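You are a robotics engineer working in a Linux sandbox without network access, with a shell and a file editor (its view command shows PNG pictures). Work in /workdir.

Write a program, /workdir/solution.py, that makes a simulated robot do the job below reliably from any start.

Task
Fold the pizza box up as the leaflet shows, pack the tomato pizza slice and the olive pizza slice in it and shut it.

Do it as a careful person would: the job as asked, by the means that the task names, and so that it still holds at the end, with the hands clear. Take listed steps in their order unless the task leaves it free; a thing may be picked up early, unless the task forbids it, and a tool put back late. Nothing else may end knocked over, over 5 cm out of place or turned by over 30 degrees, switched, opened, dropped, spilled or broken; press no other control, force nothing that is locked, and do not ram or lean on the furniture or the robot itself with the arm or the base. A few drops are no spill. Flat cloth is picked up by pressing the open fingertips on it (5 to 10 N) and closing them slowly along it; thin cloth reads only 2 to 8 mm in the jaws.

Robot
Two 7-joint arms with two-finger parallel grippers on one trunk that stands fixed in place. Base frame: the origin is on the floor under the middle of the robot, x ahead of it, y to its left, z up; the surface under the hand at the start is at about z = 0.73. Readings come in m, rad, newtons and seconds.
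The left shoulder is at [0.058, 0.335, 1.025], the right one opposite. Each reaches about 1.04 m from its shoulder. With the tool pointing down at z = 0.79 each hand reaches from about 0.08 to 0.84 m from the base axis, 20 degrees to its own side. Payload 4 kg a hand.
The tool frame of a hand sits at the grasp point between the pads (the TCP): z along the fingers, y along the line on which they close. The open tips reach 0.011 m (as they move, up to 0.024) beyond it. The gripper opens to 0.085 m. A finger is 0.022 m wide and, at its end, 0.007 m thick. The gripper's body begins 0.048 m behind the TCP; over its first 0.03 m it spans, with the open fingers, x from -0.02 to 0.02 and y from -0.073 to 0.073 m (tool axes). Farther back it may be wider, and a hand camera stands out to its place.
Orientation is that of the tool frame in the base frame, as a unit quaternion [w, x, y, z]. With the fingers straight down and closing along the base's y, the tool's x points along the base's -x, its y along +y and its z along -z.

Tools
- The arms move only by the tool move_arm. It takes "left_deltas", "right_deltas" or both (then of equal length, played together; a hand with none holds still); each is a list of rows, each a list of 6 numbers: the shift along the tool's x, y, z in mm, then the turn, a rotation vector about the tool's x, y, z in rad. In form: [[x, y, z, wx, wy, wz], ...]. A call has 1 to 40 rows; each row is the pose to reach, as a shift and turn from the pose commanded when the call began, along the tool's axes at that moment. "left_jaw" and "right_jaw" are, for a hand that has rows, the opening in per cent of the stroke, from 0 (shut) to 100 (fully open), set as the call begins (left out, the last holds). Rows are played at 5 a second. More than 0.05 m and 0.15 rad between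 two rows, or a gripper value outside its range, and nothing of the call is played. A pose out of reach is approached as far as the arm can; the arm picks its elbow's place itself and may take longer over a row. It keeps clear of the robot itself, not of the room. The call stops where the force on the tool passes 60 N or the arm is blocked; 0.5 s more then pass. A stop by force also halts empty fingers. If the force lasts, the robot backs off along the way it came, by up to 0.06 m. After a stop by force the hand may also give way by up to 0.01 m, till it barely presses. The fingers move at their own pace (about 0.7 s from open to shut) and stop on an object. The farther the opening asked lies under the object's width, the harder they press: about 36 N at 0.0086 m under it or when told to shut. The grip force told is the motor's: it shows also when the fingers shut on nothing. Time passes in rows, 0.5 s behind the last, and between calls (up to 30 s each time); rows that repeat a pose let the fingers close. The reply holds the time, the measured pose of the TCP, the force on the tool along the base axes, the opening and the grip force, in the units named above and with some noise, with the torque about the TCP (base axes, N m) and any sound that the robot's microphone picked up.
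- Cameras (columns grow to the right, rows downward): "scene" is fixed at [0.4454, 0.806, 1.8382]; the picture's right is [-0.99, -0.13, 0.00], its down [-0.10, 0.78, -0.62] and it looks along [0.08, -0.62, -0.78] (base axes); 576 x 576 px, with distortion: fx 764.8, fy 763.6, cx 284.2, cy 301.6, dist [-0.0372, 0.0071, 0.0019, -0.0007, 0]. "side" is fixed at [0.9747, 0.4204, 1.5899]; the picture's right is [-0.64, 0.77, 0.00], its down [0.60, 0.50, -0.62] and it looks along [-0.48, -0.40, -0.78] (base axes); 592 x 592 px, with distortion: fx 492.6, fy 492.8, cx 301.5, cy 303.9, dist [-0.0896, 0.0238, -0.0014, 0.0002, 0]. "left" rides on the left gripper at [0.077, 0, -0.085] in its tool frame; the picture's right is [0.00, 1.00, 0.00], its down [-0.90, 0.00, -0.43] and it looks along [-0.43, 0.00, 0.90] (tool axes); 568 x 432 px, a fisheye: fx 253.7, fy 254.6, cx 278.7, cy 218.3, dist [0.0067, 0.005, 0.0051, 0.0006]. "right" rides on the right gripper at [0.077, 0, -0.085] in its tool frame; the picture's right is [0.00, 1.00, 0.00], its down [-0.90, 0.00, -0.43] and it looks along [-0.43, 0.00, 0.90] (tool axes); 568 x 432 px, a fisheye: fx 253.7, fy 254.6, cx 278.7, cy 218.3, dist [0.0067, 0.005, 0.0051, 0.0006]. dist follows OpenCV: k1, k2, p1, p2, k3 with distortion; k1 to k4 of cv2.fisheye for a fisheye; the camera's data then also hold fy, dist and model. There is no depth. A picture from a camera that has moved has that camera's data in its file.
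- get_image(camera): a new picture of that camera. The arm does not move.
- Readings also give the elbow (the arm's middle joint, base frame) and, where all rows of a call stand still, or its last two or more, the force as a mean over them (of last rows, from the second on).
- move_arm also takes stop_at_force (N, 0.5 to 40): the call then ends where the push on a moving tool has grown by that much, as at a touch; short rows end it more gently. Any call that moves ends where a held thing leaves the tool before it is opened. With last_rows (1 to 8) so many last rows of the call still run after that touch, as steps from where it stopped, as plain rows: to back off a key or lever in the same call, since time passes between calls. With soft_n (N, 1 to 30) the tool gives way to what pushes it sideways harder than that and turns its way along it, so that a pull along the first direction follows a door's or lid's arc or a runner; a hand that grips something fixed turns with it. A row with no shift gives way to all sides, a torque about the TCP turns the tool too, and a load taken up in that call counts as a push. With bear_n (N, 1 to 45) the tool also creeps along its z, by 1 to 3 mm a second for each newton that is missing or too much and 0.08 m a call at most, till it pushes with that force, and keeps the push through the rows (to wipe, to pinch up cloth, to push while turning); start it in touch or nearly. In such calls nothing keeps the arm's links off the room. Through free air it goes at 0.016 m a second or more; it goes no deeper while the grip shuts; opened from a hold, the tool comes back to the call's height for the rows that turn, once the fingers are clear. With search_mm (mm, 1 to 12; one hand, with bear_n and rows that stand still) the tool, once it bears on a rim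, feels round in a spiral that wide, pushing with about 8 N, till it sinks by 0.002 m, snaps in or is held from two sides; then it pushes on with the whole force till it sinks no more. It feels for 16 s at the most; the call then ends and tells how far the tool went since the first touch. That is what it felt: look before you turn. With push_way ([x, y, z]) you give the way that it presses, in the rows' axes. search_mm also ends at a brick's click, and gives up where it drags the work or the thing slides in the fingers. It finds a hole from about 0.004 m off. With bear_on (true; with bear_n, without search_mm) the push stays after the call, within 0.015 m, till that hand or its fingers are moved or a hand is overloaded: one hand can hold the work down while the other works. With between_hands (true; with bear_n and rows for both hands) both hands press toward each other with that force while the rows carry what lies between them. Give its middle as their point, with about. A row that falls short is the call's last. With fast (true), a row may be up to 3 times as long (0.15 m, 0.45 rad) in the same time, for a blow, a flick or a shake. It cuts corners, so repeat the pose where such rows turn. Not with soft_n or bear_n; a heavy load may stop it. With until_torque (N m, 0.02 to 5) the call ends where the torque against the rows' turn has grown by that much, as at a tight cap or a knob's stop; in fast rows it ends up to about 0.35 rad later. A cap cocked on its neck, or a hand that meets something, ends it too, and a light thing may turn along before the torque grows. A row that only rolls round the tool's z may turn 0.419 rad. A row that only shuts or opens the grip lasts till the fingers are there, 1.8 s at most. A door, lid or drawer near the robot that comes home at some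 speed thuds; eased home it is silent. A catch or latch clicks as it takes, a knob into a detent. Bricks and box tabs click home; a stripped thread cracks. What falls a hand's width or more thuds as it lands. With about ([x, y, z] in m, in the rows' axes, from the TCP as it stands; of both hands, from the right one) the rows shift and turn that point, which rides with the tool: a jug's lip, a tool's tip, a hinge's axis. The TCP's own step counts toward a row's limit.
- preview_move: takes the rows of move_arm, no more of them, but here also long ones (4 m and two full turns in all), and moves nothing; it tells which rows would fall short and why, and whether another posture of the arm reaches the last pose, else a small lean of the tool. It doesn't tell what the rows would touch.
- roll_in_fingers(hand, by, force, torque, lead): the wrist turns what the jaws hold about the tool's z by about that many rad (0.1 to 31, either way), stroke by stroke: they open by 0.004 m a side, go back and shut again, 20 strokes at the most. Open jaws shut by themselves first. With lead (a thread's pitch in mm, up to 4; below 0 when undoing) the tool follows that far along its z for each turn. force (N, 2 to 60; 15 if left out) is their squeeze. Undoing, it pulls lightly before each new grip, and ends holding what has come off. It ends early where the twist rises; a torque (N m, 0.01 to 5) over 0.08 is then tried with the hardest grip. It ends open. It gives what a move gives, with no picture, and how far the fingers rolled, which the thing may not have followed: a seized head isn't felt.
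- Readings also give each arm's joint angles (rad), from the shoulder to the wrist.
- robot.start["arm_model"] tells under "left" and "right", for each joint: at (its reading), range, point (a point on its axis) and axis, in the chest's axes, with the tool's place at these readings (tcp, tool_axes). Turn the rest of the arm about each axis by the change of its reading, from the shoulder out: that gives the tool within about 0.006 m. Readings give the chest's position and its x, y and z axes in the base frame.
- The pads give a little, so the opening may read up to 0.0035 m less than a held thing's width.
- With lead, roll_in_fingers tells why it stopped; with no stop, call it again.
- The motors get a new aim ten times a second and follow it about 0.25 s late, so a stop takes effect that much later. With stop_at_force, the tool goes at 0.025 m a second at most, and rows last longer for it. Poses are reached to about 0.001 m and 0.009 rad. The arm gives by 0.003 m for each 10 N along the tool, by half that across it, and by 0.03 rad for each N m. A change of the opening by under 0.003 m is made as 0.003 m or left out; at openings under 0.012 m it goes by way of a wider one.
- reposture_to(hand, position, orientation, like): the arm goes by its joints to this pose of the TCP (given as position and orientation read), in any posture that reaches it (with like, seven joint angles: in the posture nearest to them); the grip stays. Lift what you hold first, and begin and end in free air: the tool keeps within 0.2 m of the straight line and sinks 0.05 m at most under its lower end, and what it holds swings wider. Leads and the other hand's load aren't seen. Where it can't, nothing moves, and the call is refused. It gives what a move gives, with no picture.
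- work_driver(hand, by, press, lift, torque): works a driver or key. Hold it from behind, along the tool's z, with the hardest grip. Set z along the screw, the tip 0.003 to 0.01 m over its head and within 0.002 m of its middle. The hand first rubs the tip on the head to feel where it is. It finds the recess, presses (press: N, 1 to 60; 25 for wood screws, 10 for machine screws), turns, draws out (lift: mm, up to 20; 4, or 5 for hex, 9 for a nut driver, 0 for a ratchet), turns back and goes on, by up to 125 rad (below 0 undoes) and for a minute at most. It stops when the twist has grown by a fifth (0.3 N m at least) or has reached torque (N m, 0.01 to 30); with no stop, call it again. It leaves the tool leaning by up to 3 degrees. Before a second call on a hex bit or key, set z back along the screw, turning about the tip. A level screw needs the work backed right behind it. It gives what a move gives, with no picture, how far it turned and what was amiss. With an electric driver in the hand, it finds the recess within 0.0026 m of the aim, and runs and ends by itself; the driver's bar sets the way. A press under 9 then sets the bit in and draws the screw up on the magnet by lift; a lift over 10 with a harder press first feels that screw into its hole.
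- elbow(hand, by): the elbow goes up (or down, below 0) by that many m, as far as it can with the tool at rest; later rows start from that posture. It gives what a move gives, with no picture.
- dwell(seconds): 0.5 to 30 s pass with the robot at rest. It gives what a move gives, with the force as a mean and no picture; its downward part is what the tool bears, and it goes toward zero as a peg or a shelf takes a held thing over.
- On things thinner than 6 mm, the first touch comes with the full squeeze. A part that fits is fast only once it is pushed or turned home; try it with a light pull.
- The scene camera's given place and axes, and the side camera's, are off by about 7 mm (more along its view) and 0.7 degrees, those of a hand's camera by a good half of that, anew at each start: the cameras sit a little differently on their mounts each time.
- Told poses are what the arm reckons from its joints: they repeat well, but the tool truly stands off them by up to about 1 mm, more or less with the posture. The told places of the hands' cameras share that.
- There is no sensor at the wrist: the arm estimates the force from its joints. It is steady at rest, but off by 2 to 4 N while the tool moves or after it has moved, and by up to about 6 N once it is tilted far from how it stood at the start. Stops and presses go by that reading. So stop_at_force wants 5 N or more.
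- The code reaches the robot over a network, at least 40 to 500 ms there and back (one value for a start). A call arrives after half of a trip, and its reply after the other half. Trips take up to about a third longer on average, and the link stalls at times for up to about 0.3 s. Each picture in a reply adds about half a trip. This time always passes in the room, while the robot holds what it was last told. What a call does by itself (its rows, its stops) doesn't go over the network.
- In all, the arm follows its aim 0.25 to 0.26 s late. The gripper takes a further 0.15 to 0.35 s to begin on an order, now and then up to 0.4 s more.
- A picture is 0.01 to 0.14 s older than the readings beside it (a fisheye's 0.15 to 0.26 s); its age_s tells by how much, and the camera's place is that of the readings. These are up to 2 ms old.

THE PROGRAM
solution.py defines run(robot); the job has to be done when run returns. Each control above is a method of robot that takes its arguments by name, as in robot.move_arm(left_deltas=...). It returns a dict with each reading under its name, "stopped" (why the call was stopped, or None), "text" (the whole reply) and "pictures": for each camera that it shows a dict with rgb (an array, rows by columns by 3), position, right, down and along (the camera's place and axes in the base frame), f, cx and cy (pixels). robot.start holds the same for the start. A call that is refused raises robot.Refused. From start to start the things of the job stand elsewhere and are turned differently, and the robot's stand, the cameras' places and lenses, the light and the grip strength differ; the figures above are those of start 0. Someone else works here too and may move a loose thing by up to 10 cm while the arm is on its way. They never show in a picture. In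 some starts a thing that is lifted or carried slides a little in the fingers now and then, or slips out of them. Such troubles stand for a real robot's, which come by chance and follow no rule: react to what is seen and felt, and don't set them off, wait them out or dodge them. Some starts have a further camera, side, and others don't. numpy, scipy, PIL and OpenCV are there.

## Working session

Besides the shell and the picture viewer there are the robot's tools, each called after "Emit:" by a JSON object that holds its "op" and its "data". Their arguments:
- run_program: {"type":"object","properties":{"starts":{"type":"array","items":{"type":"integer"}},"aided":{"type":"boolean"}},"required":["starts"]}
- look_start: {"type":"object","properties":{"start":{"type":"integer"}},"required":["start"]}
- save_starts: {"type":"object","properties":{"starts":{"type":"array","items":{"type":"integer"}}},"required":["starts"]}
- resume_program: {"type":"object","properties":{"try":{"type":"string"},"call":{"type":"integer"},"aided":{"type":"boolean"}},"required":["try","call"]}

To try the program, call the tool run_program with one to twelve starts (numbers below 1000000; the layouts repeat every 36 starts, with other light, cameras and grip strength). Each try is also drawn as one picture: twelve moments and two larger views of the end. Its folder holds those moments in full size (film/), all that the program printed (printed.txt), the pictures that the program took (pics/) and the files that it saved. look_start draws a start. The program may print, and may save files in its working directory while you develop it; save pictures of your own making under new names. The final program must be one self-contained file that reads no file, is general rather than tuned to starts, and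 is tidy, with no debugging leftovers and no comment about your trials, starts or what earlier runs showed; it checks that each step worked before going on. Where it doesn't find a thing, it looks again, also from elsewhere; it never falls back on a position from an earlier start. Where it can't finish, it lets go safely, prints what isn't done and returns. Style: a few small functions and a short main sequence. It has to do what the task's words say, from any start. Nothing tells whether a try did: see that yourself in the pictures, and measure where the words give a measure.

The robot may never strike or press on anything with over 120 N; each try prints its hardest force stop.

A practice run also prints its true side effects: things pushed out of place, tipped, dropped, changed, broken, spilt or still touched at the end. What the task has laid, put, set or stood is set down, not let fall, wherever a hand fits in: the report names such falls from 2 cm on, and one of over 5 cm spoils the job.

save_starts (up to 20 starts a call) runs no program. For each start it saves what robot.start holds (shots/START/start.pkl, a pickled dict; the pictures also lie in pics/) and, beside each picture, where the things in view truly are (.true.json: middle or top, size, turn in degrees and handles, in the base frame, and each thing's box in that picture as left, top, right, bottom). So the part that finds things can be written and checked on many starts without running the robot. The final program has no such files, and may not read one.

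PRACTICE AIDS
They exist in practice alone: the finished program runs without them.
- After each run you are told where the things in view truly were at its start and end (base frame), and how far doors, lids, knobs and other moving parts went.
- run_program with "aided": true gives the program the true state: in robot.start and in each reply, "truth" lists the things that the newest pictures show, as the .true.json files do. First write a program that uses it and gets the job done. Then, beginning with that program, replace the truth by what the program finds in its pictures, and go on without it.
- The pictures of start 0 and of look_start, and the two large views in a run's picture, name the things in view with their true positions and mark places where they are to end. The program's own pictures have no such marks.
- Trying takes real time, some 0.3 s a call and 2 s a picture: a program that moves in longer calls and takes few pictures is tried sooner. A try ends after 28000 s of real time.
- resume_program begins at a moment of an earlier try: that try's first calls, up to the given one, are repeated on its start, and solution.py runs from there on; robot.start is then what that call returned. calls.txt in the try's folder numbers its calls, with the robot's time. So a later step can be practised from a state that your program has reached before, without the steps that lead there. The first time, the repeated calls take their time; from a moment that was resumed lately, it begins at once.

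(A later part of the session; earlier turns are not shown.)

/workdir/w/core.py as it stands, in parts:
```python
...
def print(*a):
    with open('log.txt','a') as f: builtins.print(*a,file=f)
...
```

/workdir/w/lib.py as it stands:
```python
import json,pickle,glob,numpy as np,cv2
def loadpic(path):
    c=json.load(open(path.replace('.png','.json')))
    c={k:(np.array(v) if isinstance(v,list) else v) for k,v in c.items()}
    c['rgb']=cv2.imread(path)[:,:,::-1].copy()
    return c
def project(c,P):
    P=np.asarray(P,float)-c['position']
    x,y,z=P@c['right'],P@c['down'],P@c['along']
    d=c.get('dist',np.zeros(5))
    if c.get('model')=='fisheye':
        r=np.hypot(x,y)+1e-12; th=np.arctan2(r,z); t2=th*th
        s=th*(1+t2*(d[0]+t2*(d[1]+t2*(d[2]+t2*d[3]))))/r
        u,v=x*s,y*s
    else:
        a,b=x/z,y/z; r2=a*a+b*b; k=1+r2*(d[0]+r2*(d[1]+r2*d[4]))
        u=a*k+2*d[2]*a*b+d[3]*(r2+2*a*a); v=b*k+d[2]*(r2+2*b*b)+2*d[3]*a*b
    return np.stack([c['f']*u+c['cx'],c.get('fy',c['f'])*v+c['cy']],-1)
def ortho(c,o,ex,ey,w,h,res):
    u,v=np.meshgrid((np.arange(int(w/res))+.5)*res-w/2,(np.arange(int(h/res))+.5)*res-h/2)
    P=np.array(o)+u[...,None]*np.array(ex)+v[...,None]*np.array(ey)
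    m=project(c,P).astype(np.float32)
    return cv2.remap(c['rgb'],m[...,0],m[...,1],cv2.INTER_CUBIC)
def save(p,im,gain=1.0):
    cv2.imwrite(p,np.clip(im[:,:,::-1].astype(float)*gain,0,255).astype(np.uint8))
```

```bash
cd /workdir; ls runs; ls runs/041_start46 runs/041_start46/pics; ls shots/4 shots/4/pics; cat shots/4/pics/000_scene.true.json | python3 -c "
import json,sys
d=json.load(sys.stdin)
for x in (d['things'] if isinstance(d,dict) else d): print(x)
" | cut -c1-330
```

```text
003_start0
004_start0
005_start4
006_start4
007_start4
008_start4
009_start4
010_start4
011_start4
012_start4
013_start4
014_start4
015_start4
016_start4
017_start4
018_start4
019_start4
020_start4
021_start4
022_start4
023_start4
024_start4
025_start4
026_start4
027_start4
028_start4
029_start4
030_start4
031_start4
032_start4
033_start4
034_start4
035_start4
036_start4
037_start4
038_start4
039_start4
040_start4
041_start101
041_start125
041_start46
041_start55
041_start63
041_start64
041_start68
041_start89
runs/041_start46:
calls.txt
film
film.png
pics
printed.txt
solution.py
truth.json

runs/041_start46/pics:
000_left.json
000_left.png
000_right.json
000_right.png
000_scene.json
000_scene.png
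000_side.json
000_side.png
002_left.json
002_left.png
003_right.json
003_right.png
007_left.json
007_left.png
008_right.json
008_right.png
shots/4:
pics
start.pkl

shots/4/pics:
000_left.json
000_left.png
000_left.true.json
000_right.json
000_right.png
000_right.true.json
000_scene.json
000_scene.png
000_scene.true.json
000_side.json
000_side.png
000_side.true.json
{'name': 'pizza box', 'centre': [0.367, -0.083, 0.731], 'size': [0.182, 0.189, 0.002], 'yaw': 180.0, 'tilt': 0, 'foot_top_z': [0.73, 0.732], 'box': [215, 208, 380, 346]}
{'name': 'tomato pizza slice', 'centre': [0.317, 0.289, 0.75], 'size': [0.125, 0.054, 0.016], 'yaw': 62.0, 'tilt': 0, 'foot_top_z': [0.742, 0.758], 'box': [86, 423, 188, 493]}
{'name': 'pizza box inside', 'top': [0.367, -0.084, 0.732], 'size': [0.156, 0.156], 'yaw': 180.0}
{'name': 'olive pizza slice', 'centre': [0.394, 0.251, 0.75], 'size': [0.125, 0.054, 0.016], 'yaw': 67.0, 'tilt': 0, 'foot_top_z': [0.742, 0.758], 'box': [72, 367, 171, 436]}
{'name': 'serving board', 'centre': [0.355, 0.27, 0.736], 'size': [0.17, 0.16, 0.012], 'yaw': -26.0, 'tilt': 0, 'foot_top_z': [0.73, 0.742], 'box': [60, 361, 205, 512]}
{'name': 'bottle pump', 'centre': [0.501, 0.57, 0.796], 'size': [0.052, 0.032, 0.112], 'yaw': 0.0, 'tilt': 1, 'foot_top_z': [0.739, 0.852]}
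{'name': 'pizza box left side', 'centre': [0.484, -0.084, 0.731], 'moves': 'turns', 'axis': [-0.01, -1.0, 0.0], 'pivot': [0.458, -0.084, 0.731], 'now': 0.0, 'shut_open': [90.0, 0.0], 'box': [193, 193, 295, 275]}
{'name': 'pizza box left front ear', 'centre': [0.485, 0.038, 0.731], 'handles': [[0.475, 0.06, 0.731]], 'moves': 'turns', 'axis': [1.0, -0.01, 0.0], 'pivot': [0.486, 0.008, 0.731], 'now': -0.0, 'shut_open': [90.0, 0.0], 'box': [170, 257, 215, 297]}
{'name': 'pizza box left back ear', 'centre': [0.483, -0.204, 0.731], 'handles': [[0.472, -0.225, 0.731]], 'moves': 'turns', 'axis': [-1.0, 0.01, 0.0], 'pivot': [0.484, -0.176, 0.731], 'now': 0.0, 'shut_open': [90.0, 0.0], 'box': [273, 178, 316, 208]}
{'name': 'pizza box front wall', 'centre': [0.368, 0.038, 0.731], 'moves': 'turns', 'axis': [1.0, -0.01, 0.0], 'pivot': [0.368, 0.012, 0.731], 'now': -0.0, 'shut_open': [90.0, 0.0], 'box': [190, 276, 300, 369]}
{'name': 'pizza box back wall', 'centre': [0.366, -0.204, 0.731], 'moves': 'turns', 'axis': [-1.0, 0.01, 0.0], 'pivot': [0.367, -0.178, 0.731], 'now': -0.0, 'shut_open': [90.0, 0.0], 'box': [296, 191, 400, 269]}
{'name': 'pizza box leaflet', 'centre': [0.732, -0.117, 0.863], 'size': [0.42, 0.193, 0.265], 'yaw': -72.0, 'tilt': 0, 'foot_top_z': [0.73, 0.995], 'box': [13, -4, 259, 252]}
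{'name': 'pizza box wall top', 'centre': [0.368, 0.066, 0.731], 'moves': 'turns', 'axis': [1.0, -0.01, 0.0], 'pivot': [0.368, 0.064, 0.731], 'now': -0.0, 'shut_open': [90.0, 0.0], 'box': [189, 297, 274, 370]}
{'name': 'pizza box inner wall', 'centre': [0.369, 0.094, 0.731], 'handles': [[0.369, 0.112, 0.731]], 'moves': 'turns', 'axis': [1.0, -0.01, 0.0], 'pivot': [0.369, 0.068, 0.731], 'now': -0.0, 'shut_open': [90.0, 0.0], 'box': [166, 299, 272, 393]}
{'name': 'pizza box right side', 'centre': [0.25, -0.082, 0.731], 'moves': 'turns', 'axis': [0.01, 1.0, 0.0], 'pivot': [0.276, -0.082, 0.731], 'now': 0.0, 'shut_open': [90.0, 0.0], 'box': [301, 270, 405, 366]}
{'name': 'palm brush', 'centre': [0.58, 0.575, 0.774], 'size': [0.049, 0.049, 0.068], 'yaw': 90.0, 'tilt': 0, 'foot_top_z': [0.74, 0.808]}
```

View /workdir/start0/pics/000_scene.png

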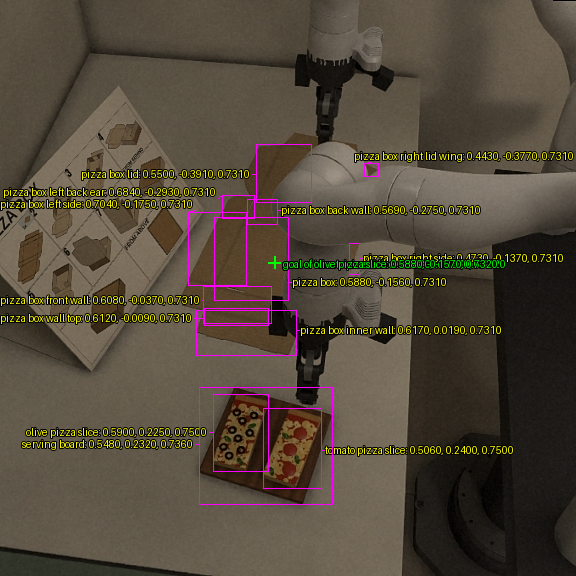

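```bash
cd /workdir; python3 - <<'E'
import cv2,numpy as np,glob
rows=[]
for s in (46,55,125):
    fs=sorted(f for f in glob.glob(f'runs/041_start{s}/pics/*.png') if '000_' not in f)
    rows.append(np.hstack([cv2.resize(cv2.imread(f),None,fx=0.75,fy=0.75,interpolation=cv2.INTER_AREA) for f in fs]))
cv2.imwrite('w/b.png',np.vstack(rows))
E
python3 w/lay.py | cut -c1-150
```

```text
0 box [0.588, -0.156] 171.0 board [0.548, 0.232] ymin 0.137
1 box [0.456, -0.075] 167.0 board [0.526, 0.261] ymin 0.153
2 box [0.49, -0.229] -175.0 leaf [[0.65, -0.49], [0.64, -0.07]] board [0.508, 0.179] ymin 0.073
3 box [0.426, 0.0] -153.0
4 box [0.367, -0.083] 180.0 board [0.355, 0.27] ymin 0.161 leaf [[0.71, -0.35], [0.58, 0.05]]
5 box [0.574, -0.226] 163.0 board [0.471, 0.149] ymin 0.050
6 box [0.46, -0.281] -173.0 board [0.588, 0.081] ymin -0.032
7 box [0.388, -0.208] -180.0 leaf [[0.58, -0.43], [0.55, -0.01]] board [0.362, 0.2] ymin 0.100
8 box [0.452, -0.217] -171.0 board [0.513, 0.187] ymin 0.079
9 box [0.397, -0.149] 167.0 board [0.464, 0.181] ymin 0.078 leaf [[0.58, -0.44], [0.71, -0.04]]
10 box [0.345, -0.012] -175.0 leaf [[0.67, -0.27], [0.66, 0.15]]
11 box [0.522, -0.071] -178.0 board [0.596, 0.238] ymin 0.142
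12 box [0.569, -0.233] -162.0 board [0.566, 0.135] ymin 0.019
13 box [0.372, -0.153] -157.0 leaf [[0.61, -0.4], [0.61, 0.02]] board [0.452, 0.265] ymin 0.148
14 box [0.41, -0.141] -160.0 board [0.456, 0.133] ymin 0.038 leaf [[0.64, -0.34], [0.61, 0.08]]
15 box [0.495, -0.1] 147.0 board [0.423, 0.23] ymin 0.133
16 box [0.449, -0.179] 156.0 leaf [[0.59, -0.36], [0.72, 0.04]] board [0.414, 0.256] ymin 0.139
17 box [0.572, -0.018] -153.0 board [0.587, 0.31] ymin 0.217
18 box [0.484, -0.226] 178.0 board [0.583, 0.136] ymin 0.023
19 box [0.417, -0.125] 165.0 leaf [[0.61, -0.35], [0.58, 0.07]] board [0.445, 0.122] ymin 0.006
20 box [0.457, -0.154] 170.0 board [0.466, 0.203] ymin 0.086 leaf [[0.75, -0.43], [0.66, -0.02]]
21 box [0.476, -0.28] 179.0 board [0.589, 0.13] ymin 0.027
22 box [0.333, -0.035] 179.0 leaf [[0.63, -0.28], [0.54, 0.13]] board [0.349, 0.254] ymin 0.147
23 box [0.405, -0.162] 168.0 board [0.493, 0.203] ymin 0.091
24 box [0.458, -0.316] -165.0 board [0.514, 0.073] ymin -0.033
25 box [0.386, -0.205] -164.0 leaf [[0.64, -0.51], [0.57, -0.1]] board [0.359, 0.147] ymin 0.042
26 box [0.379, -0.247] -174.0 leaf [[0.58, -0.34], [0.73, 0.06]] board [0.394, 0.2] ymin 0.091
27 box [0.493, -0.16] 39.0 board [0.411, 0.273] ymin 0.187
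28 box [0.401, -0.299] -173.0 leaf [[0.58, -0.51], [0.68, -0.1]] board [0.437, 0.073] ymin -0.040
29 box [0.467, -0.044] -152.0 board [0.472, 0.301] ymin 0.209
30 box [0.436, -0.1] 164.0 board [0.482, 0.207] ymin 0.094 leaf [[0.69, -0.45], [0.68, -0.03]]
31 box [0.398, -0.076] 176.0 board [0.341, 0.241] ymin 0.139
32 box [0.389, -0.164] -147.0 board [0.436, 0.222] ymin 0.131 leaf [[0.67, -0.33], [0.75, 0.08]]
33 box [0.503, -0.197] 161.0 board [0.489, 0.207] ymin 0.092 leaf [[0.74, -0.32], [0.67, 0.09]]
34 box [0.387, -0.286] 178.0 board [0.403, 0.111] ymin -0.000 leaf [[0.62, -0.38], [0.65, 0.04]]
35 box [0.39, -0.193] 162.0 leaf [[0.59, -0.42], [0.59, 0.0]] board [0.458, 0.195] ymin 0.082
```

View /workdir/w/b.png

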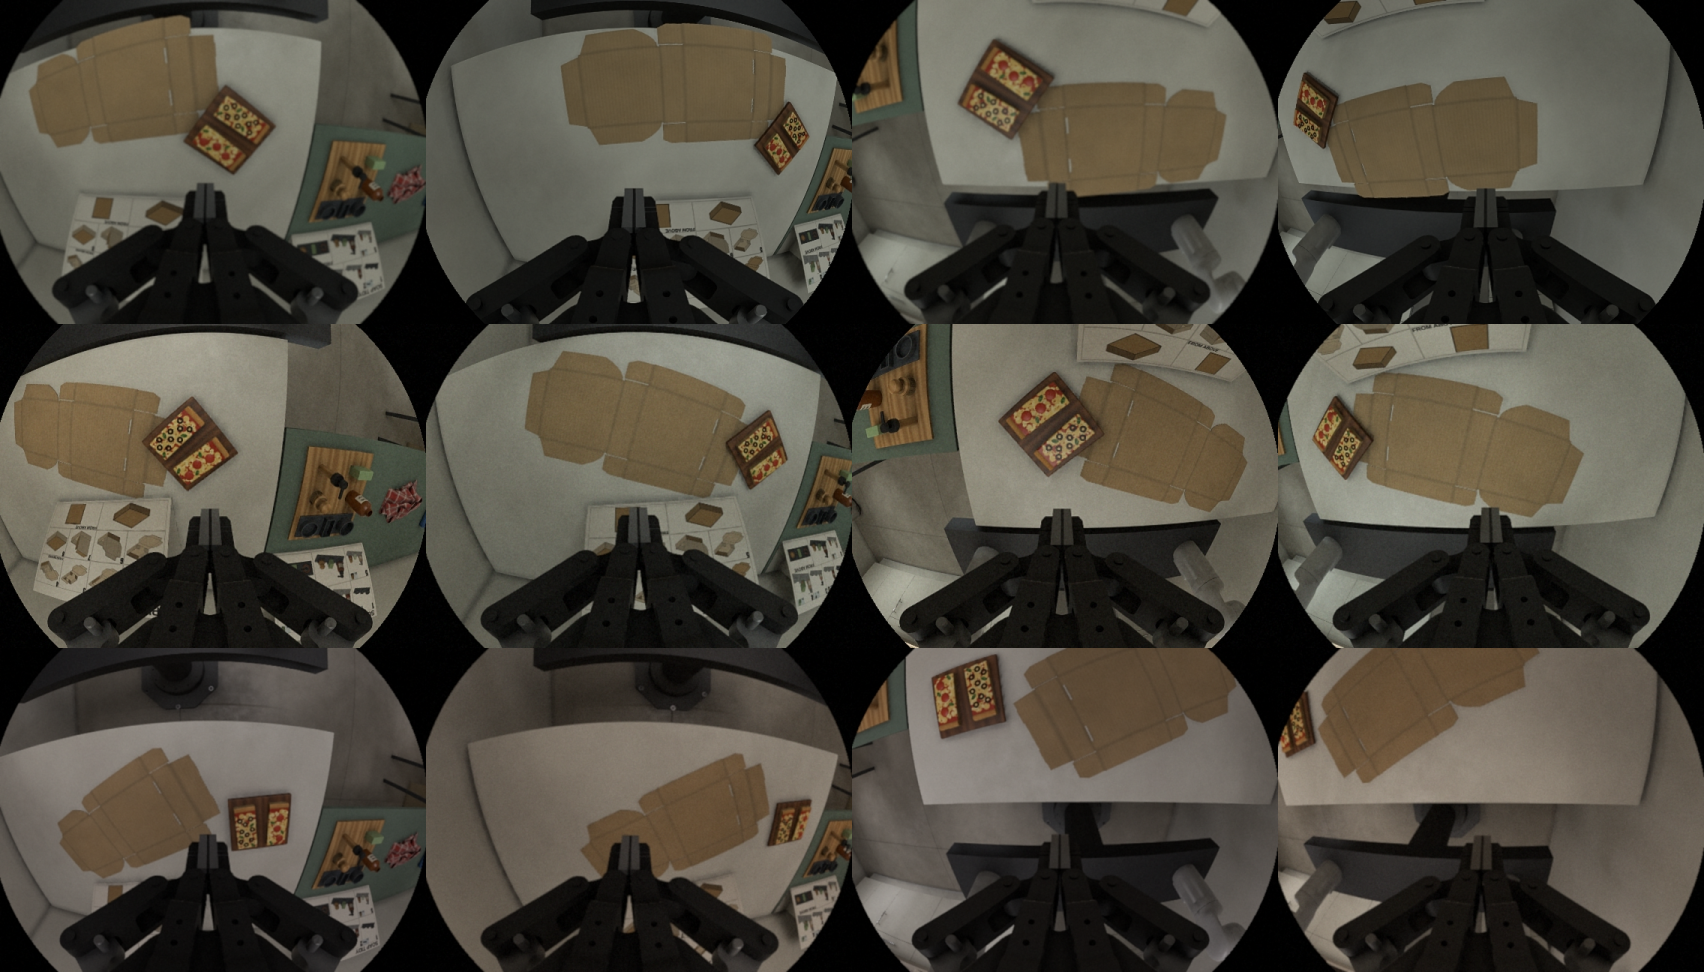

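View /workdir/w/a.png

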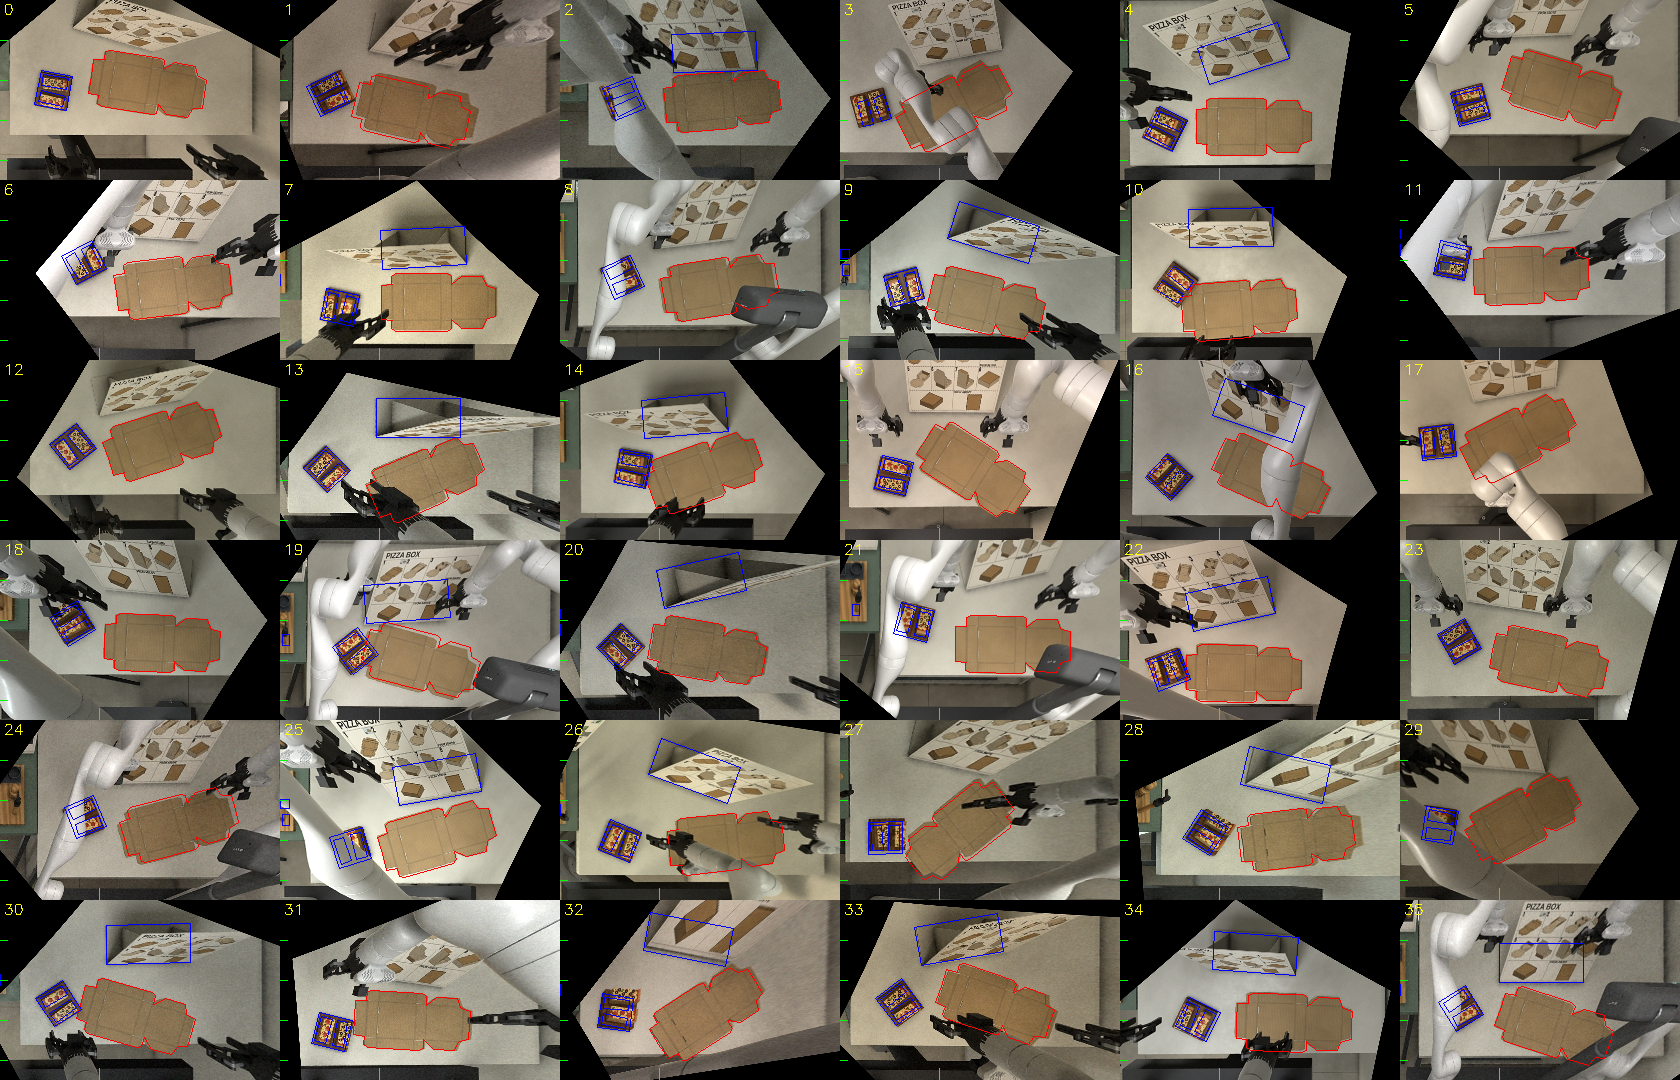

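```bash
cd /workdir; for d in runs/041_start*; do echo $d $(stat -c '%y' $d/solution.py $d/pics/000_left.png $d/pics/002_left.png $d/film.png $d/calls.txt | cut -c12-19) $(tail -1 $d/calls.txt | cut -c1-40); done; grep -l "drag" runs/*/log.txt 2>/dev/null | head; grep -n "drag2\?(b" runs/0{05,06,07,08,09,10,11,12,13,14,15,16,17,18}_start4/solution.py | grep -v "def " | cut -c1-200; cat runs/041_start46/pics/002_left.json | tr -d ' \n' | cut -c1-700
```

```text
runs/041_start101 02:49:14 00:00:00 00:00:00 00:00:00 00:00:00 4 6.4 s move_arm
runs/041_start125 02:49:14 00:00:00 00:00:00 00:00:00 00:00:00 7 9.3 s get_image
runs/041_start46 02:48:36 00:00:00 00:00:00 00:00:00 00:00:00 7 10.0 s get_image
runs/041_start55 02:49:11 00:00:00 00:00:00 00:00:00 00:00:00 7 10.9 s get_image
runs/041_start63 02:48:37 00:00:00 00:00:00 00:00:00 00:00:00 7 10.2 s get_image
runs/041_start64 02:48:37 00:00:00 00:00:00 00:00:00 00:00:00 4 4.2 s move_arm
runs/041_start68 02:49:09 00:00:00 00:00:00 00:00:00 00:00:00 7 9.1 s get_image
runs/041_start89 02:48:37 00:00:00 00:00:00 00:00:00 00:00:00 4 4.5 s move_arm
runs/017_start4/solution.py:160:    drag(b,f,Frame((0.39,-0.12),172),'right',-90); look(b); f=frame(b)
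runs/017_start4/solution.py:161:    drag(b,f,Frame((0.37,-0.11),180),'right',-90); look(b); f=frame(b)
{"position":[0.3422,0.1694,1.1735],"right":[0.0004,1.0,-0.0006],"down":[0.903,-0.0,0.4296],"along":[0.4296,-0.0007,-0.903],"f":253.7,"cx":278.7,"cy":218.3,"fy":254.6,"dist":[0.0067,0.005,0.0051,0.0006],"model":"fisheye","age_s":0.19}
```

```bash
cd /workdir; sed -n 156,166p runs/017_start4/solution.py | cut -c1-220; grep -n "FRAME" runs/017_start4/printed.txt runs/017_start4/log.txt 2>/dev/null| head; head -30 runs/017_start4/printed.txt | cut -c1-200; grep -l "drag2(b" runs/*/solution.py | head -3; for r in 018 019; do grep -n "drag2(b" runs/${r}_start4/solution.py | cut -c1-200;  head -14 runs/${r}_start4/printed.txt | cut -c1-200; done
```

```text
    lift(b,h,0.1)
def main(b):
    look(b); f=frame(b)
    X=(-1,0,0)
    drag(b,f,Frame((0.39,-0.12),172),'right',-90); look(b); f=frame(b)
    drag(b,f,Frame((0.37,-0.11),180),'right',-90); look(b); f=frame(b)
    Y=-40
    for s,w,h,waits in ((1,'left','right',(0.5,2,5,10,20)),(-1,'right','left',(10,))):
        x=(-s,0,0); d=1 if h=='right' else -1
        travel(b,**{h:corner(f,(-25*s,Y+25*d,80),lean(90*d,45),x,(0,0,0)),w:f.tip((160*s,Y,130),x=x)})
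        press(b,f,h,(-25*s,Y+25*d),lean(90*d,45),x)
runs/017_start4/log.txt:1:   FRAME 0.3672 -0.0830 179.5 n=5
runs/017_start4/log.txt:3:   FRAME 0.3828 -0.1088 176.1 n=5
runs/017_start4/log.txt:5:   FRAME 0.3770 -0.1096 177.1 n=5
runs/017_start4/log.txt:31:   FRAME 0.3790 -0.1088 176.9 n=5
runs/017_start4/log.txt:41:   FRAME 0.3774 -0.1106 176.6 n=5
runs/017_start4/log.txt:52:   FRAME 0.3752 -0.1106 175.2 n=5
runs/020_start4/solution.py
runs/021_start4/solution.py
runs/022_start4/solution.py
```

```bash
cd /workdir; for r in 026 027 028 029; do echo == $r; diff <(cat w/core.py w/st.py) runs/${r}_start4/solution.py | grep '^>' | cut -c1-250 | tail -14; done; cut -c1-180 runs/029_start4/log.txt 2>/dev/null| head -50
```

```text
== 026
> def main(b):
>     look(b); ang(b,'start'); f=frame(b)
>     b.move(left=f.tip((0,-91.6,22),x=X,w=6),jaws={'left':0},hold=6,contact=True); ang(b,'pinch %s'%b.last['left_grasp_force'])
>     for z in (18,14,10,6):
>         b.move(left=f.tip((0,-91.6,z),x=X,w=6),hold=2,contact=True,v=0.02); ang(b,z)
>     p,R=b.meas('left'); b.move(left=(p+UP*0.004,R),contact=True); 
>     b.move(left=b.meas('left'),jaws={'left':8},hold=6,contact=True); ang(b,'8')
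>     lift(b,'right',0.1); x=(0,-1,0)
>     travel(b,right=corner(f,(60,-88,110),lean(90,60),X,(0,0,0)))
>     for z in (58,52,50,48,46):
>         b.move(right=corner(f,(60,-91,z),lean(90,60),X,(0,0,0)),contact=True,v=0.03,hold=2); ang(b,z)
>     b.pic('right'); b.pic('side')
>     b.move(left=b.meas('left'),jaws={'left':0},hold=6,contact=True); ang(b,'hard')
>     b.move(left=b.meas('left'),jaws={'left':24},hold=6,contact=True); ang(b,'24'); b.pic('left')
== 027
> def press(b,f,h,xy,z,x,n=30,w=0,up=70):
>     b.move(**{h:[corner(f,(*xy,up),z,x,(0,0,0),w),corner(f,(*xy,5),z,x,(0,0,0),w)]},jaws={h:w},log=False,v=0.12)
>     lift(b,'left',0.0)
>     F.go([pol(205,a) for a in (42,55,70,85,100)],v=0.08); ang(b,'up')
>     for a in (115,130,140,150,158,165,170,175,180):
> def main(b):
>     look(b); ang(b,'start'); roll(b)
== 028
>     F.go([pol(205,a) for a in (42,55,70,85,100)],v=0.08); ang(b,'up')
>     for a in (115,130,140,150,158,165,170,175,180):
> def main(b):
>     look(b); ang(b,'start'); f=frame(b)
>     O=lambda r,z,w:f.tip((0,-94.6-r+w/2,z),x=X,w=w)
>     st=lambda t:ang(b,'%s %s %s %s'%(t,b.F('left'),b.last['left_gripper_width'],b.last['left_grasp_force']))
>     b.move(left=O(3,24,24),contact=True,log=False,v=0.03); st('up')
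>     b.move(left=O(2,14,30),jaws={'left':30},hold=3,contact=True,log=False,v=0.03); st('wide')
>     b.move(left=O(2,6,30),hold=1,contact=True,log=False,v=0.03); st('low')
>     b.move(left=O(1,6,22),jaws={'left':22},hold=3,contact=True,log=False,v=0.03); st(22)
>     b.move(left=O(1,8,10),jaws={'left':0},hold=6,contact=True,log=False,v=0.03); st(0)
>     for z in (11,14):
>         if b.last['left_gripper_width']>0.008: b.move(left=O(1,z,8),hold=3,contact=True,log=False,v=0.03); st(z)
>     b.move(left=b.cmd['left'],jaws={'left':24},hold=4,contact=True); ang(b,'open'); b.call('dwell',seconds=5); b.pic('left'); ang(b,'later')
== 029
>     lift(b,'left',0.0)
>     F.go([pol(205,a) for a in (42,55,70,85,100)],v=0.08); ang(b,'up')
>     for a in (115,130,140,150,158,165,170,175,180):
> def main(b):
>     look(b); ang(b,'start'); f=frame(b)
>     lift(b,'left',0.09); b.move(left=b.meas('left'),log=False); b.cmd['left']=b.meas('left')
>     press(b,f,'left',(0,-92),VERT,X,30,z0=57); b.call('dwell',seconds=4); ang(b,'top %s'%b.F('left')); print(b.last['text'][-200:]); lift(b,'left',0.03); ang(b,'off')
>     lift(b,'right',0.12); grab(b,f); f=carry(b,f,Frame((0.36,-0.03),180)); look(b); f=frame(b); print('CALL tray',b.n)
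>     wings(b,f); lid(b); shut(b)
   A2 start fwall=90 innewall=95 walltop=84 lfear=90 lbear=87 rbear=84 lside=90 rside=90 ([0.375, -0.115, 0.731], 175.0, 0)
   FRAME 0.3754 -0.1150 175.5 n=5
   resync left [ 0.  -0.4 -8.2] 0.007
   TEXT 6 ['heard: click, click']
   A7 top [-5.8  6.  30.2] fwall=90 innewall=85 walltop=94 ([0.376, -0.115, 0.731], 175.0, 0)
0.754, 0.052, 2.346, -1.583, 0.579, 1.499]
right_elbow: [0.3481, -0.3212, 1.331]
chest position: [-0.0006, 0.0002, 1.0249]
chest axes: [[1.0, 0.0, 0.0008], [0.0, 1.0, -0.0002], [-0.0008, 0.0002, 1.0]]
   A8 off fwall=90
12 t312 left [ 0.3833 -0.0234  0.7753] err [ 0.7 -0.4  0.6] 0.004 F [-1.8  1.1 -0.9] w 0.0065  
   A15 carried ([0.359, -0.03, 0.731], 180.0, 0)
   FRAME 0.3590 -0.0302 180.0 n=5
CALL tray 17
   seat lag 10.3 [-11.7   3.1   3.2]
   seat lag 8.9 [-10.9   2.6   3.2]
   rise 22 lag 9.1 [-9.6  1.7 -0.7]
   A25  rlidwing=19 ([0.361, -0.03, 0.731], 180.0, 0)
   seat lag 8.3 [-10.4   2.8   3.7]
   rise 28 lag 8.9 [-9.   1.7  0.6]
   A28  rlidwing=28 ([0.362, -0.03, 0.731], 180.0, 0)
   A30 top rlidwing=157
   A31 held 12 [-1.4  1.1  2.6]
   A32 rest rlidwing=93
   FRAME 0.3610 -0.0304 179.5 n=5
39 t372 left [0.3616 0.0615 0.775 ] err [-0.2 -0.4  0.3] 0.003 F [-0.5  0.4  1.6] w 0.0065  
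   A42 carried ([0.31, -0.03, 0.731], 180.0, 0)
   FRAME 0.3100 -0.0302 180.0 n=5
   seat lag 8.9 [12.6 -1.6  0.5]
   rise 22 lag 8.3 [10.1 -1.2  1.9]
   A51  llidwing=24 ([0.31, -0.033, 0.731], 180.0, 0)
   seat lag 8.6 [11.5  0.7  1.8]
   rise 28 lag 6.1 [7.5 1.6 3.4]
   A54  llidwing=37
   A56 top llidwing=157 ([0.31, -0.034, 0.731], 180.0, 0)
   A57 held 12 [ 0.2 -1.1  5.4]
   A58 rest llidwing=94
CALL wings 58
   seat lag 10.9 [ -2.4 -21.6   3.8]
   seat lag 8.9 [ -1.9 -18.3   3.3]
   rise 22 lag 8.6 [ -0.8 -16.9   4.5]
   A64  lidflap=24 ([0.311, -0.031, 0.731], 180.0, 0)
   seat lag 8.9 [ -4.1 -20.9   2.9]
   rise 28 lag 1.4 [-1.  -3.6  2.8]
   A67  lidflap=46 ([0.31, -0.031, 0.731], -180.0, 0)
   seat lag 6.3 [ -4.8 -17.5   4.5]
   seat lag 8.8 [ -6.  -22.    6.4]
   rise 22 lag 0.0 [-1.5 -1.8  0.3]
   A71  lidflap=50
   seat lag 7.9 [ -3.6 -18.2   8.9]
```

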